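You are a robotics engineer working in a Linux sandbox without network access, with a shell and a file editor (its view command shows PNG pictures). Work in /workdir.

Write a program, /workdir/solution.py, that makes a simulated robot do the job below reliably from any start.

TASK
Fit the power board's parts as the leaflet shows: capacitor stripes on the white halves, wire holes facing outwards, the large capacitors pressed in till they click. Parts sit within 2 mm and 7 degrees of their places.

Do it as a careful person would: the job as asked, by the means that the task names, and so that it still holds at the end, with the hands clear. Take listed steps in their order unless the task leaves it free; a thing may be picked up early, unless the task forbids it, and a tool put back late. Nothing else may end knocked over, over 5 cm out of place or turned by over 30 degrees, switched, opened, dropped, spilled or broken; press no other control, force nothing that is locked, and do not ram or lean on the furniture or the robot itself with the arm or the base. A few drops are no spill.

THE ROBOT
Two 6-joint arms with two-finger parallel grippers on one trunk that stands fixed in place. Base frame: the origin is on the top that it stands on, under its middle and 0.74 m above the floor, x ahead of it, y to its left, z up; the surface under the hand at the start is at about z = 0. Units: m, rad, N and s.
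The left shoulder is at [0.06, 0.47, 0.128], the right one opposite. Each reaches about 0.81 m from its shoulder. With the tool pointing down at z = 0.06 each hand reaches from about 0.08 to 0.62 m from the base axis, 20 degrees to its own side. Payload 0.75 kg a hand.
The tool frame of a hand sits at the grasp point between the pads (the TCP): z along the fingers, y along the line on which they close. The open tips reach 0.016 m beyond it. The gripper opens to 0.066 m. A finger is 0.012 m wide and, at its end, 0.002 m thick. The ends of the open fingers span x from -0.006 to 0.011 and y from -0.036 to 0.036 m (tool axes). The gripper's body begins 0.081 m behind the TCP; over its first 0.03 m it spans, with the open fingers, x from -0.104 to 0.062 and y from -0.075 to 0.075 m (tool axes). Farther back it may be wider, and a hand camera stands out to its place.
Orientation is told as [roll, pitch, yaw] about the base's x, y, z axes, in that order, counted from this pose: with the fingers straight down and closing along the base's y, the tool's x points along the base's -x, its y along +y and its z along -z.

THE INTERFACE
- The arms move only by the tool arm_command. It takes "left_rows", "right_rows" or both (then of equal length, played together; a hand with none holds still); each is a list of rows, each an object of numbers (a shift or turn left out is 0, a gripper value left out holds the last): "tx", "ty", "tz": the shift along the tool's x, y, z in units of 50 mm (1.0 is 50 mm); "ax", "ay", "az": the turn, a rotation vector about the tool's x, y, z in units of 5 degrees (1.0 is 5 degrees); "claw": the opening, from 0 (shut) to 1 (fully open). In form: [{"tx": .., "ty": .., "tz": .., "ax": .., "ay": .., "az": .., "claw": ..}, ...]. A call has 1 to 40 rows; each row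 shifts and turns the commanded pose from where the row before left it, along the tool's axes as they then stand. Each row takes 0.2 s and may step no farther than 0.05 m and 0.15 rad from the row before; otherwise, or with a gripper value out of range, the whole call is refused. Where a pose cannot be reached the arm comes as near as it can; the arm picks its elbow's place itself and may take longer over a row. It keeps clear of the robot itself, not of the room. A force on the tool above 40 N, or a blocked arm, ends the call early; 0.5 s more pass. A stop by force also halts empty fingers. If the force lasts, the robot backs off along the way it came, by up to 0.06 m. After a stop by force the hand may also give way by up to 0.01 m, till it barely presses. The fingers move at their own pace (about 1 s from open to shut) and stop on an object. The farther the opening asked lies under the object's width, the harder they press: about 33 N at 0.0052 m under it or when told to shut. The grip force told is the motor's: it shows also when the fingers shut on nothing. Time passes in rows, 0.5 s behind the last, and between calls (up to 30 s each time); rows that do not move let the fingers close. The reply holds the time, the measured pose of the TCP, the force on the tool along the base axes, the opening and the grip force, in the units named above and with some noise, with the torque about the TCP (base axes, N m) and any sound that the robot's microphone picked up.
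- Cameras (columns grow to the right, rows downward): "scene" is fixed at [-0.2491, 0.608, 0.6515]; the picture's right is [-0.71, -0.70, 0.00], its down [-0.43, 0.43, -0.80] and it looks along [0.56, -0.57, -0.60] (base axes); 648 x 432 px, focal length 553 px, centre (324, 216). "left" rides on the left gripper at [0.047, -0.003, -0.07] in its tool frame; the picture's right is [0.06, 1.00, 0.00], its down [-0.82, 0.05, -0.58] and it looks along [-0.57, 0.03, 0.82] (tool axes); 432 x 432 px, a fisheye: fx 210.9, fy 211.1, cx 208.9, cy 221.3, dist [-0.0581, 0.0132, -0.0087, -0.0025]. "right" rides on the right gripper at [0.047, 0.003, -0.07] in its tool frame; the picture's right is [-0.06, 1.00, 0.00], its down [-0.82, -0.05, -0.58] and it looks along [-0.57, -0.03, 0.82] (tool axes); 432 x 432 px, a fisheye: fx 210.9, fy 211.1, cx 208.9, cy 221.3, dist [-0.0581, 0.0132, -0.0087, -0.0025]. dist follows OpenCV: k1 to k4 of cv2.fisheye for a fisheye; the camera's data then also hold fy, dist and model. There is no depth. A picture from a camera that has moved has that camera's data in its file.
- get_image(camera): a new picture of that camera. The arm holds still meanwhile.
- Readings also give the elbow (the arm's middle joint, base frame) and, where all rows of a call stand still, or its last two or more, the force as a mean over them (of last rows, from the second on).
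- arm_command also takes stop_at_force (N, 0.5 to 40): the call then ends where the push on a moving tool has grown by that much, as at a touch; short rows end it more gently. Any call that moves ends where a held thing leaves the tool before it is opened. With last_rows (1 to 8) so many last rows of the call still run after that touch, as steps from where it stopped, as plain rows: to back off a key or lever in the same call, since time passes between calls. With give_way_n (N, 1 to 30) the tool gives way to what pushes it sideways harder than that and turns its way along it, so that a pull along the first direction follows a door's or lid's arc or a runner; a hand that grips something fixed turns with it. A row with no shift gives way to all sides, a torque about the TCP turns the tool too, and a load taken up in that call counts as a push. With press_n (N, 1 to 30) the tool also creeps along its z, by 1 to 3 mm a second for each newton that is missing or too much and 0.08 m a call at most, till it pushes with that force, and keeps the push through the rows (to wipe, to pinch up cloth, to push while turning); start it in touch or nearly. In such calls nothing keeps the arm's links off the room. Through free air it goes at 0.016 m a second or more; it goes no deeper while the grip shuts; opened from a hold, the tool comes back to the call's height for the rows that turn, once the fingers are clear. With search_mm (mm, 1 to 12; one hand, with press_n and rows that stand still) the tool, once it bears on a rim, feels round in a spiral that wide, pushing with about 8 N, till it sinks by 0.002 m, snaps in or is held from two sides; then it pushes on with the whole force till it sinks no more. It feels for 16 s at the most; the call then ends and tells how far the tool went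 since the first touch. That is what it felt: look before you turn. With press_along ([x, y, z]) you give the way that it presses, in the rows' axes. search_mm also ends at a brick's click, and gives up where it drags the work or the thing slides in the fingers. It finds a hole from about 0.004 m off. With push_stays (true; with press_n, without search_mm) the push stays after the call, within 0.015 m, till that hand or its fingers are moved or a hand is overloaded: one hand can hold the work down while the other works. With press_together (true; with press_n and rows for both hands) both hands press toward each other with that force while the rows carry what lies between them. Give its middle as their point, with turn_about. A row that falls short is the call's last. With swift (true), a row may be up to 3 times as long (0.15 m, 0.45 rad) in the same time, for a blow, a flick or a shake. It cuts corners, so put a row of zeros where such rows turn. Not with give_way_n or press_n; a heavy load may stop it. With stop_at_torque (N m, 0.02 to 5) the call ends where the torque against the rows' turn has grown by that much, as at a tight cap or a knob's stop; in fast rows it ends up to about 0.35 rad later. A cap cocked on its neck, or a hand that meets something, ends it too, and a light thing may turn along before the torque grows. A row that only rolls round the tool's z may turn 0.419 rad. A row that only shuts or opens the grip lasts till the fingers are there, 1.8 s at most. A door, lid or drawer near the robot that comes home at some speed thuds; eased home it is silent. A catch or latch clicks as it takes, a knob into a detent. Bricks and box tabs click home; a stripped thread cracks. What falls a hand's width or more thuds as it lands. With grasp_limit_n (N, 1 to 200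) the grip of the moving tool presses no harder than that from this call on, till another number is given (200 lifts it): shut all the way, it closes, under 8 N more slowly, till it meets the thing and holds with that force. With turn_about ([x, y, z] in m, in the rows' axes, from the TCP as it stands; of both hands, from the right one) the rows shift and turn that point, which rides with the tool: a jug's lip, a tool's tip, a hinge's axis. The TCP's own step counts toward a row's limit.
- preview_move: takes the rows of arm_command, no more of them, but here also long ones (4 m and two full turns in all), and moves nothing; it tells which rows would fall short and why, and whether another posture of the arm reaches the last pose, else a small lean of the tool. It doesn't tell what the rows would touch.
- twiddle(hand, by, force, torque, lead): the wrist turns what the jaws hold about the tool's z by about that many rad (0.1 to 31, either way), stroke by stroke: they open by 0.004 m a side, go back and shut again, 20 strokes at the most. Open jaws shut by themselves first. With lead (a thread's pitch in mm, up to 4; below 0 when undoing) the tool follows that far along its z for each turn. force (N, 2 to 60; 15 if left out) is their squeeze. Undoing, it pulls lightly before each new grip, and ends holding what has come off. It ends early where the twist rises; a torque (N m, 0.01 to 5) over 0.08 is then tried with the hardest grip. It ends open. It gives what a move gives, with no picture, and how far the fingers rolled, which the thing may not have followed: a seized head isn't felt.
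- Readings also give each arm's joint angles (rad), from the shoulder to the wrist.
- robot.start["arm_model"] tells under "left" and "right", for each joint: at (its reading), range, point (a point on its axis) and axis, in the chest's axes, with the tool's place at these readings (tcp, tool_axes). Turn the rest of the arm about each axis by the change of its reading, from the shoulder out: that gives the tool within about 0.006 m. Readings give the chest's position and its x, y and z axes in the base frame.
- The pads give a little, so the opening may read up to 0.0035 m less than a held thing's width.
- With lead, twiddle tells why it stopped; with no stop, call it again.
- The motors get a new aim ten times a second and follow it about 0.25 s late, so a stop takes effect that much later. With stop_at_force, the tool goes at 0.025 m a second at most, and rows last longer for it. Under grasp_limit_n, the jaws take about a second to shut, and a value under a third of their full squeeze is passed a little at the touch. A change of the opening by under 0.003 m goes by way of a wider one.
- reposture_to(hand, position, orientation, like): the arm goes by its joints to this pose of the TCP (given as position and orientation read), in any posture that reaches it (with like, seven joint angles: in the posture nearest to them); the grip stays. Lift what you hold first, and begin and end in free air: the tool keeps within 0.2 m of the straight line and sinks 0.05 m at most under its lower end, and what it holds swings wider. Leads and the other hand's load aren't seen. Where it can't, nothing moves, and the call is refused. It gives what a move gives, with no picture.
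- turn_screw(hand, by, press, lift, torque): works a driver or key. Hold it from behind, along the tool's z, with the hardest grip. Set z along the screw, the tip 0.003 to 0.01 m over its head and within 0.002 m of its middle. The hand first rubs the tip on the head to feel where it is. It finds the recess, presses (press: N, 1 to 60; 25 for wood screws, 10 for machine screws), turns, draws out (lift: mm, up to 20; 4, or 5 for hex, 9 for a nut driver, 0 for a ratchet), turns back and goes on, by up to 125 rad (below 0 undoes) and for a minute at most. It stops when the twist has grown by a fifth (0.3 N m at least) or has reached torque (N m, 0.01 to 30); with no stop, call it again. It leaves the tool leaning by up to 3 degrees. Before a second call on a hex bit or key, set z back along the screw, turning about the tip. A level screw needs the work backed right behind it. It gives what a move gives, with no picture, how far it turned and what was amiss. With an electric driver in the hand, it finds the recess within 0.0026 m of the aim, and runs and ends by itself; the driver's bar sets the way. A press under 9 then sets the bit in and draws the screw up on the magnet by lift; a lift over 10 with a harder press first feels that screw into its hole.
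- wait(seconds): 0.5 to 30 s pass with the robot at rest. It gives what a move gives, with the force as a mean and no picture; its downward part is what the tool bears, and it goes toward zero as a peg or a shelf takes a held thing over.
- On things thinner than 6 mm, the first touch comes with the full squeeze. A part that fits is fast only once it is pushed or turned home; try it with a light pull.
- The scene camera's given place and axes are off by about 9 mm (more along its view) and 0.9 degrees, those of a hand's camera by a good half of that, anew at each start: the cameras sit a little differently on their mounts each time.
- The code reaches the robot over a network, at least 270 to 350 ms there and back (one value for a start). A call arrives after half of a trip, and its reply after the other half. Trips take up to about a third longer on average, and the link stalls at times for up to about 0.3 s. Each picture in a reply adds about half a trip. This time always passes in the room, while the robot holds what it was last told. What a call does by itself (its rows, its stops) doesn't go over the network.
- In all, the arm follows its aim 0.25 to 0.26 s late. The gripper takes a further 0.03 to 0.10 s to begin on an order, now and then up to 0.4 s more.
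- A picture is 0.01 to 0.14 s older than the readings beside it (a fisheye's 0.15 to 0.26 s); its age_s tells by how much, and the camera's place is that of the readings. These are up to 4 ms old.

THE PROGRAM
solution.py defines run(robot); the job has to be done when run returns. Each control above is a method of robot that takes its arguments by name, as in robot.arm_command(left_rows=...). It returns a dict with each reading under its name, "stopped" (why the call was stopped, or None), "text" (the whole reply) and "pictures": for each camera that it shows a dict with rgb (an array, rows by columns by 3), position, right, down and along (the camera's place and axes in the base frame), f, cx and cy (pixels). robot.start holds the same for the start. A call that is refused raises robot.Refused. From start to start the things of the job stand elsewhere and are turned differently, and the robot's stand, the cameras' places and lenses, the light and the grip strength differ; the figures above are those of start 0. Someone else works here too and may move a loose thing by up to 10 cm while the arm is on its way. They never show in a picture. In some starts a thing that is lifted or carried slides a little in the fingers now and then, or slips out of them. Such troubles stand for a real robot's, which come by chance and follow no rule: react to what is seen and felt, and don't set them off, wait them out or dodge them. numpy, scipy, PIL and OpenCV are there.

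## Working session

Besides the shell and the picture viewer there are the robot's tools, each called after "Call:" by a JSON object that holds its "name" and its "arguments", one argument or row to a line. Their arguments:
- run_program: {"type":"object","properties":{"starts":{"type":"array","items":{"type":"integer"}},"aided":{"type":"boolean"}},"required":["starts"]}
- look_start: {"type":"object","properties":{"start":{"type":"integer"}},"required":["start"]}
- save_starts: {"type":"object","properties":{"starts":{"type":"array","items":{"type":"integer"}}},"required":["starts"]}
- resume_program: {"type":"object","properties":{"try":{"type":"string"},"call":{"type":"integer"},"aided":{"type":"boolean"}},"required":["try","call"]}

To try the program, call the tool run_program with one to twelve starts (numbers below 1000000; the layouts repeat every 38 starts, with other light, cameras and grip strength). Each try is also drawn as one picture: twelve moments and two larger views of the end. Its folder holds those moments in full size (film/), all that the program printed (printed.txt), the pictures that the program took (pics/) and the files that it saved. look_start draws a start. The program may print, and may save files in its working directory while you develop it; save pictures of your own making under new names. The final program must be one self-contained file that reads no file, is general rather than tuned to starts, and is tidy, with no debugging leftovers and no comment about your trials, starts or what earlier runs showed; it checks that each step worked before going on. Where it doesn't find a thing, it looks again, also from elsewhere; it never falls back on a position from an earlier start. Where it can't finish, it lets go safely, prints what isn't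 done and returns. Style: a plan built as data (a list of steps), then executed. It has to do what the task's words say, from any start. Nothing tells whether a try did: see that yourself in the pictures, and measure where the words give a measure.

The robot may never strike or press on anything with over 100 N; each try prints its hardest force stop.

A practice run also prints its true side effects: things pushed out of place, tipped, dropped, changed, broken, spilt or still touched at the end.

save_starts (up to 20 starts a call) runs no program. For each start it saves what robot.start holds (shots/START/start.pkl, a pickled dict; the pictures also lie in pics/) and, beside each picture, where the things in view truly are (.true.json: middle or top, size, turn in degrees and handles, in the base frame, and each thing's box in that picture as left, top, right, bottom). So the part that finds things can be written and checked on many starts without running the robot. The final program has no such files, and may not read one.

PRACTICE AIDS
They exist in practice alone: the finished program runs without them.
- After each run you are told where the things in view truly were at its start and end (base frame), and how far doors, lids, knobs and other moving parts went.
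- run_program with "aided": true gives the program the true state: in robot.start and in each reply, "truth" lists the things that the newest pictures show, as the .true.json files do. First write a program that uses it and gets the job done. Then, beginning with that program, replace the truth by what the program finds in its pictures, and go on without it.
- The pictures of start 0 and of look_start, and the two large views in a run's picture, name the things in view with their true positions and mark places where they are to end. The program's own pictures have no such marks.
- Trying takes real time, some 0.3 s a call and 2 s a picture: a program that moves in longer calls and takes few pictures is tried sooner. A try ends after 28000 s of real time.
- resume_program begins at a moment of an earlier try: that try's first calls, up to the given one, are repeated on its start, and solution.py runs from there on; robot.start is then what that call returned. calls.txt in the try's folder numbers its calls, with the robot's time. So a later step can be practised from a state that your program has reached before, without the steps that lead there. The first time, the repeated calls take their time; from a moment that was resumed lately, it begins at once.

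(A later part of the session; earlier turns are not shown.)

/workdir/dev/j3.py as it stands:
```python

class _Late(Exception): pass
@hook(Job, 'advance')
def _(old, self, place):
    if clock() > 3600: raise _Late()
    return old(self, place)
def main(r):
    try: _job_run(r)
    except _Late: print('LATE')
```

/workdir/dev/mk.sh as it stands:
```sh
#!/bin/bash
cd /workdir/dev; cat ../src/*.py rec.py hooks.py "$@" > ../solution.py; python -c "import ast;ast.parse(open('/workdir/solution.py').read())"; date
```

```bash
cd /workdir; cat src/70_handling.py src/72_blocks.py
```

```text
# ---------------------------------------------------------------- handling a part

ROLLS = np.array([-135, -45, 45, 135]) * DEG
ROLLING_HAND = column(118, (-145, -84)) + column(84, (-225, -62)) + prism(
    rectangle((-45, 45), (-45, 45), -64), rectangle((-30, 30), (-30, 30), 20))
FINGERTIPS = shift(x=0.005, z=0.016)
POKES = LOOKS + [(tilt, leaning(tilt * DEG, azimuth * DEG) @ pointing((azimuth + roll) * DEG))
                 for tilt in (50, 56) for azimuth in range(0, 360, 10) for roll in (165, 180, 195)]
SHADED = 2.5
SHOVE = 0.035


def meeting_options():
    """Costs, places and turns for two hands that meet, the best first."""
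    options = [((swing / 50) ** 2 + (lean / 40) ** 2 + (tip / 25) ** 2 + ((z - 0.1) / 0.07) ** 2 + 8 * dx,
                np.array([dx, 0, z]), rz(swing * DEG) @ ry(lean * DEG) @ rx(tip * DEG))
               for swing in (0, 20, -20, 40, -40, 60, -60) for lean in (0, 22, -22, 45, -45, 90, -90, 180)
               for tip in (0, 15, -15) for z in (0.1, 0.135, 0.18, 0.25) for dx in (0, 0.04, 0.12)]
    return sorted(options, key=lambda option: option[0])


MEETINGS = meeting_options()


def same_spin(seen, before):
    """A round part's pose, turned about its own axis to lie as near as it can to an earlier one."""
    R = seen[:3, :3].T @ before[:3, :3]
    return seen @ pose(rz(np.arctan2(R[1, 0] - R[0, 1], R[0, 0] + R[1, 1])))


class Hands(Bench):
    """Picks parts up, looks at them in the hand and passes them on."""

    def __init__(self, robot):
        super().__init__(robot)
        self.tried, self.poked = [], []

    @staticmethod
    def where(part):
        return part.holder.here() @ part.pose if part.holder else part.pose

    def spot(self, arm, part):
        """The pose of a part right before the fingers, as this arm's camera sees it."""
        kind, before = part.kind, self.where(part)
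        centre, reach = moved(before, kind.middle), 0.01 if part.holder else 0.007
        glimpse = Glimpse(self.look(arm), centre, kind.radius + 0.02, 0.1 * MM, blockers=self.solids(None, part), lenience=2)
        doubt = [0.05] * 3 + [0.004] * 3 if part.holder else [0.03, 0.03, 0.1, 0.004, 0.004, 0.0012]
        fits = Fits(kind, [glimpse], before[:3, :3], centre, doubt).shake(8, 0.05, 0.002)
        fits.scan(disc(reach, 0.001) @ glimpse.axes.T, 8).draw(3, 2).shake(4, 0.04, 0.001).draw(2, 1.5, 1.2, 1).rank(1, 1)
        if fits.share[0] < 0.25 or np.linalg.norm(fits.centre[0] - centre) > reach + 0.002 * bool(part.holder):
            raise Trouble(f"the {kind.name} does not show where it was")
        return same_spin(fits.pose(), before) if kind.round else fits.pose()

    def close_on(self, hold, part, grasp):
        """Brings a hand's fingers round a part, guided by its camera, and shuts them."""
        arm = hold.arm
        self.travel(arm, arm.reach(self.where(part) @ grasp @ STAND_OFF), hold.opening, rest=2)
        seen = self.spot(arm, part)
        tool = seen @ grasp
        arm.move([tool @ shift(z=-0.028), tool @ shift(z=-0.004)], rest=1, stop_at_force=30)
        arm.move([tool], rest=1)
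        if arm.settle(tool, within(2.5, 1.3, 1)) > 4:
            raise Trouble(f"the fingers did not get round the {part.kind.name}")
        arm.grip(0.0)
        if not -0.0045 < arm.opening - hold.grasp.width < 0.002:
            self.let_go(arm, hold.opening)
            raise Trouble(f"the fingers missed the {part.kind.name}")
        part.pose, part.holder, part.width, part.measured = inverse(arm.here()) @ seen, arm, arm.opening, False
        part.pose = shift(y=-part.centre[1]) @ part.pose

    @staticmethod
    def let_go(arm, opening):
        """Opens the fingers and draws them back."""
        arm.grip(opening)
        arm.move([arm.here() @ STAND_OFF], step=0.02, rest=1)

    def release(self, part):
        """Leaves a held part where it is."""
        arm = part.holder
        arm.bear(0)
        part.pose, part.holder = self.where(part), None
        self.let_go(arm, part.width + 0.008)

    def seize(self, hold, part, spin):
        """Grasps a loose part, and notes that this way has been tried."""
        grasp = spin @ hold.grasp.pose
        self.tried.append(part.pose @ grasp)
        self.close_on(hold, part, grasp)

    def pick(self, hold, part, spin):
        self.seize(hold, part, spin)
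        hold.arm.move([LIFTED @ hold.arm.here()])

    def slide(self, part, view):
        """How far a part has slid in the fingers, across the sight of its hand's camera."""
        glimpse = Glimpse(view, part.centre, part.kind.radius + 0.014, MM, part.holder.here(), lenience=SHADED)
        steps = np.arange(-8, 8.1, 0.25)[:, None] * MM * unit(np.cross(glimpse.axes[:, 2], AXES[1]))
        fits = Fits(part.kind, [glimpse], [part.pose[:3, :3]] * len(steps), part.centre + steps, 1.0).rank(1.2, 1)
        return np.linalg.norm(fits.centre[0] - part.centre) if fits.share[0] > 0.1 else np.inf

    def meeting(self, giver, relative, fit):
        """Postures for both arms in which the taker's tool has this pose in the giver's, and which fit accepts."""
        taker, a, b = self.other(giver), UP, relative[:3, 2]
        across = unit(a - b)
        down = unit(a + b + 1e-3 * np.cross(across, AXES[0] + AXES[1] / 3))
        own = np.stack([np.cross(across, down), across, down], 1)
        ideal = np.diag([-giver.sign, giver.sign, -1.0]) @ own.T
        ground = np.array([max(self.board[0, 3] - 0.125, 0.1), 0, 0])
        scenery, best = self.scenery(), (np.inf, None)
        for cost, place, turned in MEETINGS:
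            if cost >= best[0]:
                break
            tool = pose(turned @ ideal, ground + place)
            mine = giver.joints(tool)
            theirs = None if mine is None else taker.reach(tool @ relative)
            if theirs is not None:
                cost += strain(theirs) + fit(mine, theirs, scenery)
                best = min(best, (cost, (mine, theirs)), key=lambda option: option[0])
        if not np.isfinite(best[0]):
            raise Trouble("the hands find no place to meet")
        return best[1]

    def inspect(self, part):
        """Measures how a part sits in the fingers, from the other camera's views of it as the wrist rolls."""
        giver, kind = part.holder, part.kind
        taker = self.other(giver)
        R = ry((140, 115, 150)[part.troubles % 3] * DEG)
        relative = pose(R, UP * part.centre[2] - R @ (SIGHT * 0.12 + taker.mount[:3, 3]))

        def fit(mine, theirs, scenery):
            if np.any(mine[:5] < EASY_LOW[:5]) or np.any(mine[:5] > EASY_HIGH[:5]):
                return np.inf
            rolling = ROLLING_HAND + part.solids()
            room = min(clearance(giver, mine, rolling, scenery), clearance(taker, theirs, hand(FULL_OPENING), scenery))
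            return strain(np.r_[mine[:5], 0]) if room > 0.012 else np.inf

        mine, theirs = self.meeting(giver, relative, fit)
        rolls = (ROLLS + (0, 25, -25)[part.troubles % 3] * DEG)[::1 if giver.at[5] < 0 else -1]
        self.travel(giver, np.r_[mine[:5], rolls[0]], rest=2)
        self.travel(taker, theirs, FULL_OPENING, rest=2)
        glimpses = [Glimpse(self.look(giver), part.centre, kind.radius + 0.02, 0.15 * MM, giver.here(), lenience=2)]
        for roll in rolls:
            if roll != rolls[0]:
                giver.follow(giver.joint_line(giver.at, np.r_[giver.at[:5], roll]), rest=2)
            glimpses.append(Glimpse(self.look(taker), part.centre, kind.radius + 0.022, 0.15 * MM, giver.here(), True, lenience=2))
        fits = fit_held(kind, glimpses, part.pose)
        if fits.share[0] < 0.2:
            raise Trouble(f"the {kind.name} does not show in the fingers")
        part.pose, part.measured = fits.pose(), True

    def hand_over(self, hold, part, spin):
        giver, taker, grasp = part.holder, hold.arm, spin @ hold.grasp.pose
        relative = part.pose @ grasp

        def fit(mine, theirs, scenery):
            tool = giver.tool(mine)
            back, away = taker.reach(tool @ relative @ STAND_OFF), giver.reach(tool @ STAND_OFF)
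            if back is None or away is None or giver.reach(tool) is None:
                return np.inf
            carried = self.carried(giver), hand(hold.opening)
            room = min(clearance(giver, mine, carried[0], scenery), clearance(taker, theirs, carried[1], scenery),
                       clearance(giver, away, carried[0], scenery), clearance(taker, back, carried[1], scenery))
            return strain(mine) if room > 0.012 else np.inf

        self.travel(giver, self.meeting(giver, relative, fit)[0], rest=1)
        if self.slide(part, self.look(giver)) > 0.002:
            self.inspect(part)
            return
        self.close_on(hold, part, grasp)
        part.passes += 1
        self.let_go(giver, giver.opening + 0.01)

    def put_down(self, part):
        """Lays a held part on a free place of the table."""
        arm, options = part.holder, []
        load, things = self.carried(arm, part.width + 0.008), self.scenery()[1:] + arm.base
        for x, y in itertools.product(np.arange(0.1, 0.45, 0.05), np.arange(0.05, 0.45, 0.05) * SIDE[arm.side]):
            room = column(20, (0, 30)).at(shift(x, y)).gap(things)
            for tilt, R in LOOKS if room > 0.01 else ():
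                depth, own = (-solids.at(pose(R)).bounds[0][:, 2].min() for solids in (load, part.solids()))
                options.append((tilt / 45 + (depth - own) / 0.003 - room / 0.02, pose(R, (x, y, depth + 0.0015))))
        for _, tool in sorted(options, key=lambda option: option[0]):
            postures = [arm.reach(M, part.width + 0.008) for M in (LIFTED @ tool, tool, tool @ STAND_OFF)]
            if all(q is not None and clearance(arm, q, load, things) > 0.008 for q in postures):
                self.travel(arm, postures[0])
                arm.move([tool], rest=1, free=False)
                self.release(part)
                return
        raise Trouble(f"no free place for the {part.kind.name}")

    @staticmethod
    def poking(arms, points, obstacles, room=0.002):
        """An arm, and its tool's poses that bring the shut fingertips to these points, or None."""
        options = []
        for arm, (tilt, R) in itertools.product(arms, POKES):
            tools = [pose(R, point) @ inverse(FINGERTIPS) for point in points]
            postures = [arm.reach(M) for M in [LIFTED @ tools[0]] + tools]
            if all(q is not None for q in postures):
                cost = tilt / 15 + strain(postures[1]) + 0.1 * effort(arm.at, postures[0])
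                options.append((cost, arm, tools, postures))
        for _, arm, tools, postures in sorted(options, key=lambda option: option[0]):
            if all(clearance(arm, q, hand(0.0), obstacles) > room for q in postures):
                return arm, tools
        return None

    def touch(self, arm, tool, depth):
        """Brings shut fingers to a pose above something, and lowers them by so much or till they meet it."""
        self.travel(arm, arm.reach(LIFTED @ tool), 0.0)
        arm.move([tool], rest=1)
        arm.settle(tool, within(3, 1, 1.5))
        arm.sink(FINGERTIPS, (tool @ FINGERTIPS)[2, 3] - depth)

    def shove(self, part):
        """Pushes a part that can't be grasped where it lies to where it has more room."""
        scenery, solids = self.scenery(part), part.solids()
        things, shoulder = scenery[1:] + together(arm.base for arm in self.arms), self.nearest_arm(part.centre).shoulder

        def promise(way):
            radius = np.linalg.norm((part.centre + way * SHOVE - shoulder)[:2])
            room = min(solids.at(shift(*way * SHOVE + UP * 0.003)).gap(things), 0.02)
            return 40 * room - 12 * abs(radius - np.clip(radius, 0.2, 0.45))

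        options = []
        for way in ROUND[::2, :, 0]:
            behind = ((part.centre - solids.corners) @ way).max() + 0.012
            start = (part.centre - way * behind) * [1, 1, 0] + UP * (max(part.foot, 0) + 0.005)
            if plan := self.poking(self.arms, [start, start + way * (SHOVE + 0.01)], scenery):
                repeats = sum(np.linalg.norm(start - point) < 0.012 for point in self.poked)
                merit = self.graspability(part, shift(*way * SHOVE) @ part.pose) + promise(way) - 2 * repeats
                options.append((merit, start, way, *plan))
        if not options:
            raise Cramped(f"there is no way to get at the {part.kind.name}")
        _, start, way, arm, tools = max(options, key=lambda option: option[0])
        self.poked.append(start)
        self.travel(arm, arm.reach(LIFTED @ tools[0]), 0.0)
        arm.move(tools + [shift(*-way * 0.008) @ LIFTED @ tools[1]], step=0.006, stop_at_force=25)
        part.pose = shift(*way * SHOVE) @ part.pose

    def graspability(self, part, elsewhere):
        """How many ways there would be to grasp a part in another pose, on a log scale."""
        now, part.pose = part.pose, elsewhere
        holds = Route(self, part).starts()
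        part.pose = now
        return np.log1p(len(holds))


# ---------------------------------------------------------------- parts that stick in a block

SWINGS = np.array([46, 38, 30, 22]) * DEG
STEADY = 0.05


def hold_down(angle):
    """The push (N) that keeps a block down while a part in it is tipped. The arm adds to it as the angle grows."""
    return np.interp(abs(angle), (15 * DEG, 40 * DEG), (22, 11))


def rocked(grasp, angle, rise):
    """The tool's pose in a part's upright frame, when it has tipped that part onto an edge under one finger."""
    axis = np.cross(UP, grasp.pose[:3, 1])
    return shift(z=rise + grasp.width / 2 * abs(np.sin(angle))) @ pose(turn(axis * angle)) @ grasp.pose


def straightened(M, width):
    """The pose of a part of this width that leans on an edge, once it is set upright."""
    axis = np.cross(M[:3, 2], UP)
    lean = np.linalg.norm(axis)
    return pose(turn(unit(axis) * np.arcsin(min(lean, 1))) @ M[:3, :3], M[:3, 3] - UP * lean * width / 2)


def brink(block, frame, grasp, angle):
    """The side of a block towards which a part in it is tipped by an angle, and how far that side is."""
    normals, way = block.normals[0, :4], frame[:3, :3] @ grasp.pose[:3, 1] * np.sign(angle)
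    distances = np.maximum(block.offsets[0, :4] - normals @ frame[:3, 3], MM) / np.maximum(normals @ way, 1e-6)
    return distances.argmin(), distances.min()


def rim(block, side):
    """Points on a block, in a row a little within one of its sides."""
    a, b = block.corners[0, [side, side - 1 if side else 3]] - block.normals[0, side] * 0.012 + UP * BLOCK_TOP
    length = np.linalg.norm(b - a)
    return [a + (b - a) * along / length for along in np.linspace(0.015, length - 0.015, int(length / 0.02))]


def block_agreement(flats):
    """How well two flat pictures agree where they show a block."""
    patterns, seen = [tints(140 * rgb, np.full(3, 140.0)) for rgb, _ in flats], flats[0][1] * flats[1][1]
    pink = cv2.dilate(np.maximum(*(likeness(tint, "pink", 1.5) for tint in patterns)), np.ones((7, 7))) > 0.5
    return agreement(*(np.stack([detail(tint[..., 0], seen), 3 * detail(tint[..., 1], seen)]) * pink for tint in patterns))


class Puller(Hands):
    """Gets parts out of a block that would come up with them."""

    def __init__(self, robot):
        super().__init__(robot)
        self.rockings = []

    def rocked_ways(self, part):
        """The directions in which a part was tipped before."""
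        return [way for kind, point, way in self.rockings if kind is part.kind and np.linalg.norm(point - part.centre) < 0.05]

    def block_under(self, part):
        """The block in which a part may stand, or None."""
        blocks = (self.blocks[i:i + 1] for i in range(len(self.blocks.corners)))
        stands = abs(part.pose[2, 2]) > (0.55 if self.rocked_ways(part) else 0.88) and part.foot > 0.003
        return next((block for block in blocks if stands and block.gap(speck(part.centre)) < 0.02), None)

    @staticmethod
    def stroke(route, hold, block, side):
        """How hard it is to lever a part out to one side with a hold, and how far it can be tipped there."""
        kind, grasp, frame = route.part.kind, hold.grasp, straightened(route.rest, hold.grasp.width)
        support = brink(block, frame, grasp, side)[1]
        levers = grasp.width / 2 - side * moved(inverse(route.spin), kind.pins) @ grasp.pose[:3, 1]
        load = levers.sum() / (kind.shoulder - moved(grasp.pose, PAD)[2] + 0.007 + 0.6 * grasp.width)
        cost = 2 * load * (1 + load) + (2.5 - support / STEADY) * (support < STEADY)
        for angle in SWINGS:
            postures = [hold.arm.reach(frame @ rocked(grasp, side * angle * share, 0.003)) for share in (0, 0.5, 1)]
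            if all(q is not None for q in postures) and abs(np.diff(postures, axis=0)).max() < 1:
                if min(clearance(hold.arm, q, hand(grasp.width), route.fixed + route.others) for q in postures[1:]) > 0.001:
                    return cost + 4 * (SWINGS[0] - angle), side * angle
        return cost + 5, 0.0

    def rocking_hold(self, route, block):
        """The best deep hold for levering a part out, and the angles to which it tips the part in turn."""
        kind, options, before = route.part.kind, [], self.rocked_ways(route.part)
        deepest = max(kind.round * (kind.shoulder - 0.02), 0.0095)
        for arm, grip, lean, flip in itertools.product(self.arms, kind.grips(), (0, 15, -15, 30, -30), (1, -1)):
            holds = (route.picking(arm, make_grasp(kind, *grip, lean, flip, deepest + up, 0.0)) for up in (0, 0.002, 0.004))
            if hold := next(filter(None, holds), None):
                (easier, first), (harder, second) = sorted(self.stroke(route, hold, block, side) for side in (1, -1))
                way = route.rest[:3, :3] @ hold.grasp.pose[:3, 1]
                cost = 0.6 * hold.cost + easier + 0.3 * harder + 2.5 * sum((way @ other) ** 2 for other in before)
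                options.append((cost, hold, [first, second]))
        if not options:
            raise Cramped(f"there is no room to grasp the {kind.name} in its block")
        options.sort(key=lambda option: option[0])
        for _, hold, angles in options[:8]:
            frame = straightened(route.rest, hold.grasp.width)
            if brink(block, frame, hold.grasp, angles[0])[1] > STEADY or self.steadying(hold, block, frame, angles[0]):
                return hold, angles
        return options[0][1:]

    def steadying(self, hold, block, frame, angle):
        """The free hand's poses for holding a block down if it would tip along with a part, the best first."""
        arm, (side, support) = hold.arm, brink(block, frame, hold.grasp, angle)
        if support > STEADY:
            return []
        tools = [shift(z=up) @ frame @ rocked(hold.grasp, angle * share, 0.003) for share in (0, 0.5, 1) for up in (0, 0.02)]
        postures = [q for q in map(arm.joints, tools) if q is not None] + [arm.at] * bool(self.held(arm))
        swept = together(together(arm.bodies(q, hand(hold.grasp.width))) for q in postures)
        obstacles = TABLE + POST + HOLDER.at(self.board) + self.foreign + self.solids() + swept
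        plans = (self.poking([self.other(arm)], [point], obstacles, 0.007) for point in rim(block, (side + 2) % 4))
        return sorted((tool for _, (tool,) in filter(None, plans)),
                      key=lambda tool: tilt_of(tool) - 3 * np.linalg.norm(tool[:3, 3] - frame[:3, 3]))

    @contextmanager
    def pressing(self, arm, tools):
        """Has an arm press on a block for a while, in the first of these poses if there is any."""
        if not tools:
            yield
            return
        self.touch(arm, shift(z=0.009) @ tools[0], 0.012)
        try:
            arm.bear(20, FINGERTIPS)
            yield
        finally:
            arm.bear(0)
            arm.move([LIFTED @ tools[0]], free=False)

    @staticmethod
    def tip(part, grasp, frame, goal):
        """Tips a part in small steps, pushing its block down and following as it rises. Tells whether it went along."""
        def state():
            now = inverse(frame) @ arm.here() @ inverse(grasp.pose)
            lean = grasp.pose[:3, 1] @ now[:3, 2]
            return np.arcsin(lean), np.clip(now[2, 3] - grasp.width / 2 * abs(lean), 0, PIN_DEPTH)

        arm = part.holder
        start = state()[0]
        with suppress(Trouble):
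            arm.bear(hold_down(start))
            for angle in np.linspace(start, goal, 2 + int(abs(goal - start) / (8 * DEG)))[1:]:
                arm.move([frame @ rocked(grasp, angle, state()[1])], free=False, push=hold_down(angle))
                if angle * goal > 0 and arm.opening > part.width + 0.0035:
                    return False
        if arm.opening < part.width - 0.004:
            raise Trouble(f"the {part.kind.name} slipped out of the fingers")
        return True

    def comes_free(self, part):
        """Lifts a part a little, and tells from two pictures whether its block stays down. If not, it is lowered again."""
        arm, staying, riding = part.holder, [], []
        tool, plane = arm.here(), shift(*self.where(part)[:2, 3], BLOCK_TOP)
        for height in (0.008, 0.019):
            arm.move([shift(z=height) @ tool], step=0.004, free=False, rest=2)
            view, blockers = self.look(arm), self.solids() + part.solids().at(arm.here())
            staying.append(view.flat(plane, (80, 80), 1.0, blockers))
            riding.append(view.flat(arm.here() @ inverse(tool) @ plane, (80, 80), 1.0, blockers))
        if block_agreement(staying) > max(0.35, block_agreement(riding) - 0.19) and arm.here()[2, 3] > tool[2, 3] + 0.01:
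            return True
        arm.move([shift(z=0.001) @ tool], step=0.004, free=False)
        return False

    def pull_out(self, part, block):
        """Takes a part off a block. Pins that stick are levered out by tipping the part to one side or the other."""
        if part.pose[2, 2] < 0:
            part.pose = part.pose @ shift(z=part.kind.size[2]) @ pose(rx(np.pi))
        route, sunk = Route(self, part), part.foot < BLOCK_TOP - 0.002
        hold, angles = self.rocking_hold(route, block)
        arm, grasp, free = hold.arm, hold.grasp, False
        self.rockings.append((part.kind, part.centre, route.rest[:3, :3] @ grasp.pose[:3, 1]))
        self.seize(hold, part, route.spin)
        frame = straightened(arm.here() @ inverse(grasp.pose), grasp.width)
        try:
            free = not sunk and self.comes_free(part)
            for angle in filter(None, angles * 2):
                if not free:
                    with self.pressing(self.other(arm), self.steadying(hold, block, frame, angle)):
                        free = self.tip(part, grasp, frame, angle) and self.comes_free(part)
            if not free:
                self.tip(part, grasp, frame, 0.0)
                free = self.comes_free(part)
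        finally:
            if not free:
                self.blocks_in_doubt = True
                self.release(part)
        if not free:
            raise Trouble(f"the {part.kind.name} sticks in its block")
        arm.move([shift(z=0.03) @ arm.here()])
        self.inspect(part)
```

```bash
cd /workdir; cat src/75_fitting.py src/80_job.py
```

```text
# ---------------------------------------------------------------- fitting a part to the board

PIN_TIPS = shift(z=-PIN_DEPTH)
ENTERED = 0.0028
CLICKING = "large capacitor"


@dataclass(eq=False)
class Place:
    """A place of the leaflet, the part that is in it, and whether that was seen to sit well."""
    name: str
    x: float
    y: float
    degrees: float
    part: Part = None
    clicked: bool = False
    done: bool = False

    def __str__(self):
        return f"the {self.name} at ({self.x}, {self.y}) mm of the board"

    def poses(self, board):
        """The poses in which a part is right here."""
        return [board @ place_pose(self.x, self.y, self.degrees + angle) for angle in KINDS[self.name].turns]


class HoleSearch:
    """Where the holes may lie beside the aim, after the pins have missed them at some points."""

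    STEP = 0.25 * MM
    GRID = np.stack(np.meshgrid(*[np.arange(-20, 21) * STEP] * 2), -1)

    def __init__(self):
        squared = (self.GRID ** 2).sum(-1)
        self.odds = np.exp(-squared / (2 * (0.7 * MM) ** 2)) + 0.04 * np.exp(-squared / (2 * (1.8 * MM) ** 2))

    def missed(self, point):
        self.odds *= 1 - 0.9 / (1 + (np.linalg.norm(self.GRID - point, axis=-1) / MM) ** 8)

    def best(self):
        return self.GRID.reshape(-1, 2)[cv2.GaussianBlur(self.odds, (0, 0), 0.9 * MM / self.STEP).argmax()]


class Fitter(Puller):
    """Puts held parts into the board and sees to it that they sit well."""

    def peck(self, part, aim):
        """Sets a part's pins down lightly on a point of the board. Tells where their tips end up."""
        arm, tips = part.holder, part.pose @ PIN_TIPS
        arm.move([shift(z=0.005) @ aim @ inverse(tips)], rest=1)
        arm.settle(aim, within(1.3, 0.45, 0.45), tips, loose=(1,), tries=6)
        arm.sink(tips, aim[2, 3] - PIN_DEPTH)
        for force, least in zip((9, 14) if part.kind.name == CLICKING else (3, 7), (-np.inf, 0.0012)):
            if least < aim[2, 3] - (arm.here() @ tips)[2, 3] < ENTERED:
                arm.bear(force, tips)
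        return (arm.here() @ tips)[:3, 3]

    def press(self, arm, tip, place):
        """Presses a part home: lightly, or ever harder till it clicks. A stop by force ends that."""
        with suppress(Trouble):
            for force in (10, 16, 21, 25) if place.name == CLICKING else (7,):
                if force < 12 or not (arm.clicked or place.clicked):
                    arm.bear(force, tip)
        place.clicked |= arm.clicked

    def find_holes(self, part, goal):
        """Tries points round a held part's place till its pins go in. It gives up if the part has slid in the fingers."""
        arm, local, search = part.holder, inverse(self.board) @ goal, HoleSearch()
        self.travel(arm, arm.reach(LIFTED @ goal @ inverse(part.pose)), rest=2)
        for _ in range(1 + part.troubles):
            view = self.look(arm)
            self.track_board(view)
            goal = self.board @ local
            if self.slide(part, view) > 0.0011:
                return False
            for _ in range(3):
                tips = moved(inverse(goal), self.peck(part, goal @ shift(*search.best())))
                if tips[2] < -ENTERED:
                    return True
                search.missed(tips[:2])
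            arm.move([shift(z=0.014) @ goal @ inverse(part.pose)], rest=1)
        part.troubles += 1
        return False

    def insert(self, part, place, goal):
        """Presses a held part home and lets go. If its pins don't go in, it has to be measured again."""
        arm = part.holder
        arm.clicked = place.clicked = False
        if self.find_holes(part, goal):
            self.press(arm, part.pose, place)
            place.part, part.fitted = part, True
            self.release(part)
        else:
            part.measured = False
            arm.move([LIFTED @ goal @ inverse(part.pose)])

    def seating(self, place, views):
        """Where a fitted part is seen to be, in its place's frame, or None if it does not show there."""
        part, kind = place.part, place.part.kind
        goal = min(place.poses(self.board), key=lambda goal: apart(goal, part.pose)[1])
        centre, neighbours = moved(goal, kind.middle), self.solids(None, part)
        glimpses = [Glimpse(view, centre, kind.radius + 0.016, 0.3 * MM, blockers=neighbours, lenience=SHADED) for view in views]
        fits = Fits(kind, glimpses, [goal[:3, :3]] * 4, centre + np.arange(4)[:, None] * 0.002 * UP, [0.08, 0.08, 0.05, 0.0015, 0.0015, 0.003])
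        fits.vary(HALF_TURNS[:2]).shake(3, 0.06, 0.001)
        fits.bonus = 22.0 * len(views) * (np.einsum("hij,ij->h", fits.R, goal[:3, :3]) > 2)
        fits.draw(3, 2, 1.5, 1.2, 1).rank(1, 1)
        if fits.share[0] < 0.15:
            return None
        return min((inverse(right) @ fits.pose() for right in place.poses(self.board)), key=lambda M: apart(M, np.eye(4))[1])

    def press_home(self, place, seen):
        """Presses on a fitted part's top with shut fingers."""
        part = place.part
        top = (place.poses(self.board)[0] @ shift(z=seen[2, 3] + part.kind.size[2]))[:3, 3]
        if plan := self.poking(self.arms, [top + UP * 0.003], self.scenery(part)):
            arm, (tool,) = plan
            arm.clicked = False
            self.touch(arm, tool, 0.006 + seen[2, 3])
            self.press(arm, FINGERTIPS, place)
            arm.move([LIFTED @ tool])

    def confirm(self, place, views=()):
        """Looks whether a part sits well. It is pressed if it stands high, and counts as loose again if it is astray."""
        views, point = list(views), moved(place.poses(self.board)[0], place.part.kind.middle)
        for pressed in (False, True):
            for count in (2, 4):
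                for _ in range(count - len(views)):
                    views += filter(None, [self.look_at(self.nearest_arm(point), point, 0.13, views)])
                seen = self.seating(place, views)
                if sits_well(seen, pressed):
                    break
            if sits_well(seen, pressed) and (pressed or place.clicked or place.name != CLICKING):
                place.done, place.part.pose = True, min(place.poses(self.board), key=lambda goal: apart(goal, place.part.pose)[1])
                return
            if pressed or seen is None or np.hypot(*seen[:2, 3]) > 0.003 or apart(seen, np.eye(4))[1] > 20 * DEG:
                break
            self.press_home(place, seen)
            views = []
        place.part.fitted, place.part, place.done = False, None, False
        self.board_in_doubt = True
        raise Trouble(f"{place} does not sit well")


def sits_well(seen, pressed=False):
    """Whether a part is seen to be at its place. Heights show least well, so one that was pressed may seem higher."""
    return (seen is not None and np.hypot(*seen[:2, 3]) < 0.0018 and seen[2, 3] < (0.0025 if pressed else 0.0014)
            and apart(seen, np.eye(4))[1] < 5.5 * DEG)


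# ---------------------------------------------------------------- the job

class Job(Fitter):
    """The steps of the plan, and what to do when one of them fails."""

    def __init__(self, robot):
        super().__init__(robot)
        self.places = [Place(*entry) for entry in LEAFLET]

    def take(self, part, goals=()):
        """Gets a loose part into a hand, or else moves it to where that can be done."""
        if block := self.block_under(part):
            return self.pull_out(part, block)
        route = Route(self, part, goals)
        holds = goals and route.find() or route.starts()
        return self.pick(holds[0], part, route.spin) if holds else self.shove(part)

    def make_room(self, part):
        """Looks at a part's nearest neighbour, and takes it away if it is really there."""
        gaps = {other: other.solids().gap(part.solids()) for other in self.parts if other.loose and other is not part}
        for other in sorted((other for other in gaps if gaps[other] < Solids.FAR), key=gaps.get):
            with suppress(Cramped):
                found = self.examine(other)
                return found and self.take(found)
        raise Trouble(f"there is no way to get at the {part.kind.name}")

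    def advance(self, place):
        """Makes the next move that brings a part to a place."""
        part, goals = self.held(*self.arms), place.poses(self.board)
        if part and (part.kind.name != place.name or part.troubles > 3):
            return self.put_down(part)
        if self.board_in_doubt:
            return self.find_board()
        if self.blocks_in_doubt and not part:
            return self.survey()
        if place.part:
            return self.confirm(place)
        if not part:
            part = self.locate(place.name, sum(other.name == place.name and not other.part for other in self.places))
            try:
                return self.take(part, goals)
            except Cramped:
                return self.make_room(part)
        route = Route(self, part, goals)
        holds = route.find()
        if not part.measured and (len(holds) < 2 or part.troubles):
            return self.inspect(part)
        if len(holds) > 1:
            return self.hand_over(holds[1], part, route.spin)
        if not holds:
            return self.put_down(part)
        return self.insert(part, place, route.placing(part.holder, holds[0].grasp)[1])

    def fit(self, place):
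        for _ in range(16):
            if place.done:
                return
            self.advance(place)
        raise Trouble(f"no headway with {place}")

    def review(self):
        """Looks over the whole board from several sides, and again at any part that does not seem to sit well."""
        views = []
        for x in (-0.06, 0.0, 0.06):
            point, pair = moved(self.board, (x, 0, 0.015)), []
            for _ in range(2):
                pair += filter(None, [self.look_at(self.nearest_arm(point), point, 0.16, pair)])
            views += pair
        self.track_board(views[-1])
        for place in self.places:
            if place.part:
                place.done = sits_well(self.seating(place, best_views(views, place.part.centre, 4)))

    def draw_back(self):
        """Frees both hands and takes them out of the way."""
        if part := self.held(*self.arms):
            self.put_down(part)
        for arm in self.arms:
            self.park(arm)

    def recover(self):
        """Gets the hands clear after a trouble, and looks for a part that has slipped out."""
        part, lost = self.held(*self.arms), False
        if part:
            part.troubles, part.measured = part.troubles + 1, False
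            lost = part.holder.opening < part.width - 0.004
        if lost:
            part.pose, part.holder = self.where(part), None
            part.pose = shift(z=-part.foot) @ part.pose
        for arm in sorted(self.arms, key=lambda arm: bool(self.held(arm))):
            if clearance(arm, arm.at, self.carried(arm), self.scenery() + self.body(self.other(arm))) < 0.012:
                with suppress(Trouble):
                    if self.held(arm):
                        arm.move([LIFTED @ arm.here()])
                    else:
                        self.let_go(arm, arm.opening + 0.006)
        for arm in self.arms:
            self.park(arm)
        if lost:
            self.search(part.kind.name, part.centre)

    def attempt(self, step):
        """Does a step, again and again if it fails. Tells whether it was done."""
        for _ in range(step.tries):
            try:
                step.action(*step.arguments)
                return True
            except (Trouble, self.robot.Refused) as trouble:
                print(f"{step.title}: {trouble}")
                with suppress(Trouble, self.robot.Refused):
                    self.recover()
        return False


@dataclass
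class Step:
    """A step of the plan. Without one that is vital, those after it make no sense."""
    title: str
    action: Callable
    arguments: tuple = ()
    tries: int = 3
    vital: bool = False


def make_plan(job):
    return [
        Step("find the board and calibrate the arms", job.calibrate, vital=True),
        Step("find the parts", job.survey, vital=True),
        *(Step(f"fit {place}", job.fit, (place,), tries=8) for place in job.places),
        Step("look over the board", job.review),
        *(Step(f"make sure of {place}", job.fit, (place,), tries=4) for place in job.places),
    ]


def run(robot):
    job = Job(robot)
    try:
        for step in make_plan(job):
            if not job.attempt(step) and step.vital:
                break
    finally:
        job.attempt(Step("draw the hands back", job.draw_back))
        undone = [str(place) for place in job.places if not place.done]
        print("Not done: " + "; ".join(undone) if undone else "All parts are fitted.")
```

```bash
cd /workdir; cp -r src bak/src_2045; cd dev; bash mk.sh j3.py; cat hooks.py rec.py
```

```text
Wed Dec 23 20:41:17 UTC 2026

import time, traceback, functools
_T = open('trace.txt', 'w'); _S = dict(r=None, fits=None, depth=0)
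def clock(): r = _S['r']; return r.last.get('clock', 0) if r else 0
def T(*a): print('%4.0f %s' % (clock(), ' ' * _S['depth']), *a, file=_T, flush=True)
def sounds(rep): return [l for l in rep['text'].split('\n') if not l.startswith(('left', 'right', 'chest', 'clock', 'stopped in'))]
def keep(what, obj):
    r = _S['r']; r.extra.setdefault('kept', []).append((what, len(r.log), obj))
def pack(fits):
    return dict(kind=fits.kind.name, R=fits.R, centre=fits.centre, strayed=fits.strayed, firmness=fits.firmness, score=fits.score, share=fits.share, glimpses=[g.args for g in fits.glimpses])
def hook(cls, name):
    def deco(f):
        old = cls.__dict__[name]; static = isinstance(old, staticmethod); old = old.__func__ if static else old
        def new(*a, **k): return f(old, *a, **k)
        setattr(cls, name, staticmethod(new) if static else new)
    return deco
def nest(old, *a, **k):
    _S['depth'] += 1
    try: return old(*a, **k)
    finally: _S['depth'] -= 1
@hook(Glimpse, '__init__')
def _(old, self, view, centre, radius, slide, frame=np.eye(4), swayed=False, blockers=Solids(), lenience=1):
    old(self, view, centre, radius, slide, frame, swayed, blockers, lenience); B = view.blockers + blockers
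    self.args = (getattr(view, 'call', None), view.pose, (B.corners.astype(np.float32), B.normals.astype(np.float32)), centre, radius, slide, frame, swayed, lenience)
@hook(Arm, 'look')
def _(old, self):
    v = old(self); v.call = len(self.robot.log); self.robot.log[-1]['pose'] = v.pose; return v
@hook(Arm, 'read')
def _(old, self, reply):
    old(self, reply)
    if reply.get('heard'): T('HEARD', reply['heard'])
    if reply.get('stopped'): T('STOPPED', self.side, reply['stopped'])
@hook(Fits, 'rank')
def _(old, self, *a): _S['fits'] = self; return old(self, *a)
def true_of(name, near):
    for e in _S['r'].log[::-1]:
        if e['kind'] == 'pic':
            ts = [t for t in e['rep'].get('truth', []) if t['name'] == name]
            return min(ts, key=lambda t: np.linalg.norm(np.array(t['centre']) - near), default=None)
def desc(h): G = h.grasp.pose; return '%s(%.0f,%.0f,h%.0f)' % (h.arm.side[0], np.arccos(np.clip(-G[2, 2], -1, 1)) / DEG, np.arctan2(G[1, 1], G[0, 1]) / DEG % 180, moved(G, PAD)[2] / MM)
def tw(M, n=1): e = to_twist(M); return '%s %s' % ((e[:3] / DEG).round(n), (e[3:] / MM).round(1))
def change(kind, before, after): return '%s %s' % ((rotvec(after[:3, :3] @ before[:3, :3].T) / DEG).round(), ((moved(after, kind.middle) - moved(before, kind.middle)) / MM).round(1))
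def pdesc(p): return '%s %s t%.0f foot %.1f' % (p.kind.name, (p.centre / MM).round(), np.arccos(np.clip(p.pose[2, 2], -1, 1)) / DEG, p.foot / MM)
@hook(Bench, 'calibrate')
def _(old, self):
    nest(old, self); T('calibrated', len(self.calibration.sightings), tw(self.board), 'cpu %.0f' % time.process_time())
    _S['r'].extra.update(errors={a.side: a.errors for a in self.arms}, board=self.board)
@hook(Bench, 'survey')
def _(old, self): nest(old, self); T('surveyed', len(self.parts), 'blocks', len(self.blocks.corners), 'cpu %.0f' % time.process_time()); keep('scene', dict(parts=[(p.kind.name, p.pose, p.odds) for p in self.parts], fixtures=self.fixtures.corners))
@hook(Bench, 'search')
def _(old, self, name, point): T('SEARCH', name, point); nest(old, self, name, point)
@hook(Bench, 'examine')
def _(old, self, part):
    found = nest(old, self, part); keep('examine', pack(_S['fits']))
    t = found and true_of(found.kind.name, found.centre)
    T('examined', part.kind.name, '%.2f' % part.certainty, '->', found and '%s %.2f' % (pdesc(found), found.certainty), t and 'true %s t%s' % ((np.array(t['centre']) / MM).round(), t['tilt'])); return found
@hook(Bench, 'find_board')
def _(old, self): b = self.board; T('FIND BOARD'); nest(old, self); T('board moved', tw(inverse(b) @ self.board))
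@hook(BoardPattern, 'refine')
def _(old, self, view, board, blockers):
    new, q = old(self, view, board, blockers); T('board q %.2f' % q, (to_twist(inverse(board) @ new)[2:5] / [DEG, MM, MM]).round(2)); return new, q
@hook(Route, 'find')
def _(old, self): t = time.process_time(); ch = old(self); T('route', *map(desc, ch), '%.1f' % ch[-1].cost if ch else '', 'cpu %.1f' % (time.process_time() - t)); return ch
@hook(Hands, 'spot')
def _(old, self, arm, part):
    before = self.where(part)
    try: return old(self, arm, part)
    finally: f = _S['fits']; keep('spot', pack(f)); T('spot %.2f' % f.share[0], change(part.kind, before, f.pose()))
@hook(Hands, 'close_on')
def _(old, self, hold, part, grasp): old(self, hold, part, grasp); T('closed', desc(hold), 'width %.1f/%.1f' % (part.width / MM, hold.grasp.width / MM))
@hook(Hands, 'slide')
def _(old, self, part, view): s = old(self, part, view); keep('slide', pack(_S['fits'])); T('slide %.1f share %.2f' % (s / MM, _S['fits'].share[0])); return s
@hook(Hands, 'inspect')
def _(old, self, part):
    before = part.pose; _S['fits'] = None
    try: old(self, part)
    finally:
        f = _S['fits']
        if f:
            keep('held', pack(f)); rival = [s for s, R in zip(f.score, f.R) if np.sum(R * f.R[0]) < 2.7]
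            T('held %.2f' % f.share[0], '%.0f' % f.score[0], 'rival %.0f' % rival[0] if rival else '', change(part.kind, before, f.pose()), 'sway', (f.strayed[0, 6:9] / MM).round(1))
for _name in ('put_down', 'shove'):
    @hook(Hands, _name)
    def _(old, self, part, name=_name): T(name.upper(), part.kind.name); nest(old, self, part)
@hook(Puller, 'rocking_hold')
def _(old, self, route, block):
    t = time.process_time(); h, s = old(self, route, block); w = route.rest[:3, :3] @ h.grasp.pose[:3, 1]
    T('rocking', desc(h), 'way %.0f' % (np.arctan2(w[1], w[0]) / DEG), [round(v / DEG) for v in s], 'cpu %.1f' % (time.process_time() - t)); return h, s
@hook(Puller, 'tip')
def _(old, part, grasp, frame, goal):
    a = part.holder; n = len(_S['r'].log)
    try: ok = None; ok = old(part, grasp, frame, goal); return ok
    finally:
        R = [e['rep'] for e in _S['r'].log[n:]]; now = inverse(frame) @ a.here() @ inverse(grasp.pose)
        T('tip %.0f' % (goal / DEG), ok, 'at %.0f z%.1f' % (np.arcsin(grasp.pose[:3, 1] @ now[:3, 2]) / DEG, now[2, 3] / MM), 'w', *['%.1f' % ((r[a.side + '_grip_width'] - part.width) / MM) for r in R], 'F', *['%.0f' % r[a.side + '_contact_force'][2] for r in R], 'M%.2f' % max(np.linalg.norm(r[a.side + '_wrist_torque']) for r in R))
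@hook(Puller, 'steadying')
def _(old, self, hold, block, frame, angle):
    t = time.process_time(); Ms = old(self, hold, block, frame, angle)
    T('support %.0f' % (brink(block, frame, hold.grasp, angle)[1] / MM), *['steady %s t%.0f' % (((M @ FINGERTIPS)[:3, 3] / MM).round(), tilt_of(M) / DEG) for M in Ms[:1]], 'cpu %.1f' % (time.process_time() - t)); return Ms
@hook(Hands, 'touch')
def _(old, self, arm, tool, depth): old(self, arm, tool, depth); T('touch', ((arm.here() @ FINGERTIPS)[:3, 3] / MM).round(1), 'F', arm.reply[arm.side + '_contact_force'])
@hook(Job, 'make_room')
def _(old, self, part): T('MAKE ROOM', pdesc(part)); keep('cramped', dict(parts=[(p.kind.name, p.pose, p.odds, p.fitted) for p in self.parts], board=self.board)); nest(old, self, part)
_agreement = agreement
def agreement(a, b): _S['agree0'], _S['agree'] = _S.get('agree'), _agreement(a, b); return _S['agree']
@hook(Puller, 'comes_free')
def _(old, self, part):
    a = part.holder; o = a.opening; tool = a.here(); free = old(self, part); f = []
    for e in [e for e in _S['r'].log if e['kind'] == 'pic'][-2:]:
        near = (tool @ part.pose)[:3, 3]; ts = [t for t in e['rep'].get('truth', []) if 'block' in t['name']]
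        t = min(ts, key=lambda t: np.linalg.norm(np.array(t['centre']) - near), default=None); f.append(t and (round(t['centre'][2] / MM), t['tilt']))
    keep('free', dict(call=len(_S['r'].log), tool=tool, pose=part.pose, kind=part.kind.name))
    T('free', free, '%.2f/%.2f' % (_S['agree0'], _S['agree']), 'block', f, 'opening %.1f %.1f' % (o / MM, a.opening / MM)); return free
@hook(Fitter, 'peck')
def _(old, self, part, aim):
    p = old(self, part, aim); a = part.holder; e = inverse(self._goal()) @ a.here() @ part.pose @ PIN_TIPS
    T('peck', 'aim', (moved(inverse(self._goal()), aim[:3, 3])[:2] / MM).round(1), 'hover', _S['hover'], 'end', tw(e), 'F%.0f' % a.reply[a.side + '_contact_force'][2]); return p
@hook(Arm, 'sink')
def _(old, self, tip, height):
    if _S.get('goal'): _S['hover'] = tw(inverse(_S['goal']()) @ self.here() @ tip)
    old(self, tip, height)
@hook(Fitter, 'insert')
def _(old, self, part, place, goal):
    local = inverse(self.board) @ goal; self._goal = _S['goal'] = lambda: self.board @ local; _S['part'] = part
    T('insert', 'tilt %.0f' % (tilt_of(goal @ inverse(part.pose)) / DEG)); nest(old, self, part, place, goal)
@hook(Arm, 'bear')
def _(old, self, force, tip=np.eye(4)):
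    old(self, force, tip)
    if force and _S.get('goal'): T('bear', force, tw(inverse(_S['goal']()) @ self.here() @ tip), 'F%.0f' % self.reply[self.side + '_contact_force'][2])
def board_truth(job, place):
    b = true_of('power board holder', job.board[:3, 3])
    t = true_of(place.name, place.poses(job.board)[0][:3, 3])
    if not (b and t): return ''
    yaw = rotvec(job.board[:3, :3])[2]; d = rz(-yaw) @ (np.array(t['centre']) - b['centre']) / MM - [place.x, place.y, 0]
    return 'true %s z%+.1f yaw %.0f tilt %s' % (d[:2].round(1), t['centre'][2] / MM - 22 - (KINDS[place.name].size[2] / MM - 6) / 2, (t['yaw'] - yaw / DEG - place.degrees + 45) % 90 - 45, t['tilt'])
@hook(Fitter, 'seating')
def _(old, self, place, views):
    s = old(self, place, views); f = _S['fits']; keep('seat', pack(f))
    T('seat', place.name, len(views), '%.2f' % f.share[0], s is not None and tw(s), board_truth(self, place)); return s
@hook(Fitter, 'press_home')
def _(old, self, place, seen): T('PRESS HOME'); nest(old, self, place, seen)
@hook(Job, 'attempt')
def _(old, self, step):
    if not (step.title.startswith('make sure') and step.arguments[0].done): T('==', step.title, 'cpu %.0f' % time.process_time())
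    action = step.action
    def traced(*a):
        try: action(*a)
        except (Trouble, self.robot.Refused) as e: T('TROUBLE', e, [f.name for f in traceback.extract_tb(e.__traceback__) if f.name not in ('new', '_', 'nest', 'traced')][-4:]); raise
        except Exception: T('CRASH', traceback.format_exc()); raise
    return old(self, Step(step.title, traced, step.arguments, step.tries, step.vital))
@hook(Job, 'recover')
def _(old, self):
    try: nest(old, self)
    except (Trouble, self.robot.Refused) as e: T('TROUBLE IN RECOVERY', e); raise
_job_run = run
def run(robot):
    r = _S['r'] = Recorder(robot)
    try: main(r)
    finally: r.dump(); T('end cpu %.0f' % time.process_time())

import pickle as _pickle
class Recorder:
    def __init__(s, robot): s._r = robot; s.start = robot.start; s.Refused = robot.Refused; s.log = []; s.last = robot.start; s.tag = None; s.extra = {}
    def __getattr__(s, name):
        def call(**k):
            rep = getattr(s._r, name)(**k); s.last = {**s.last, **rep}; kept = dict(rep)
            if name == 'get_image':
                kept['pictures'] = {c: {**p, 'rgb': None} for c, p in rep['pictures'].items()}
            s.log.append(dict(kind='pic' if name == 'get_image' else name, args=k, rep=kept, cam=k.get('camera'), tag=s.tag)); return rep
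        return call
    def dump(s): _pickle.dump(dict(start=s.start, log=s.log, extra=s.extra), open('log.pkl', 'wb'))
np.set_printoptions(legacy="1.25",precision=3, suppress=True, linewidth=200)
```

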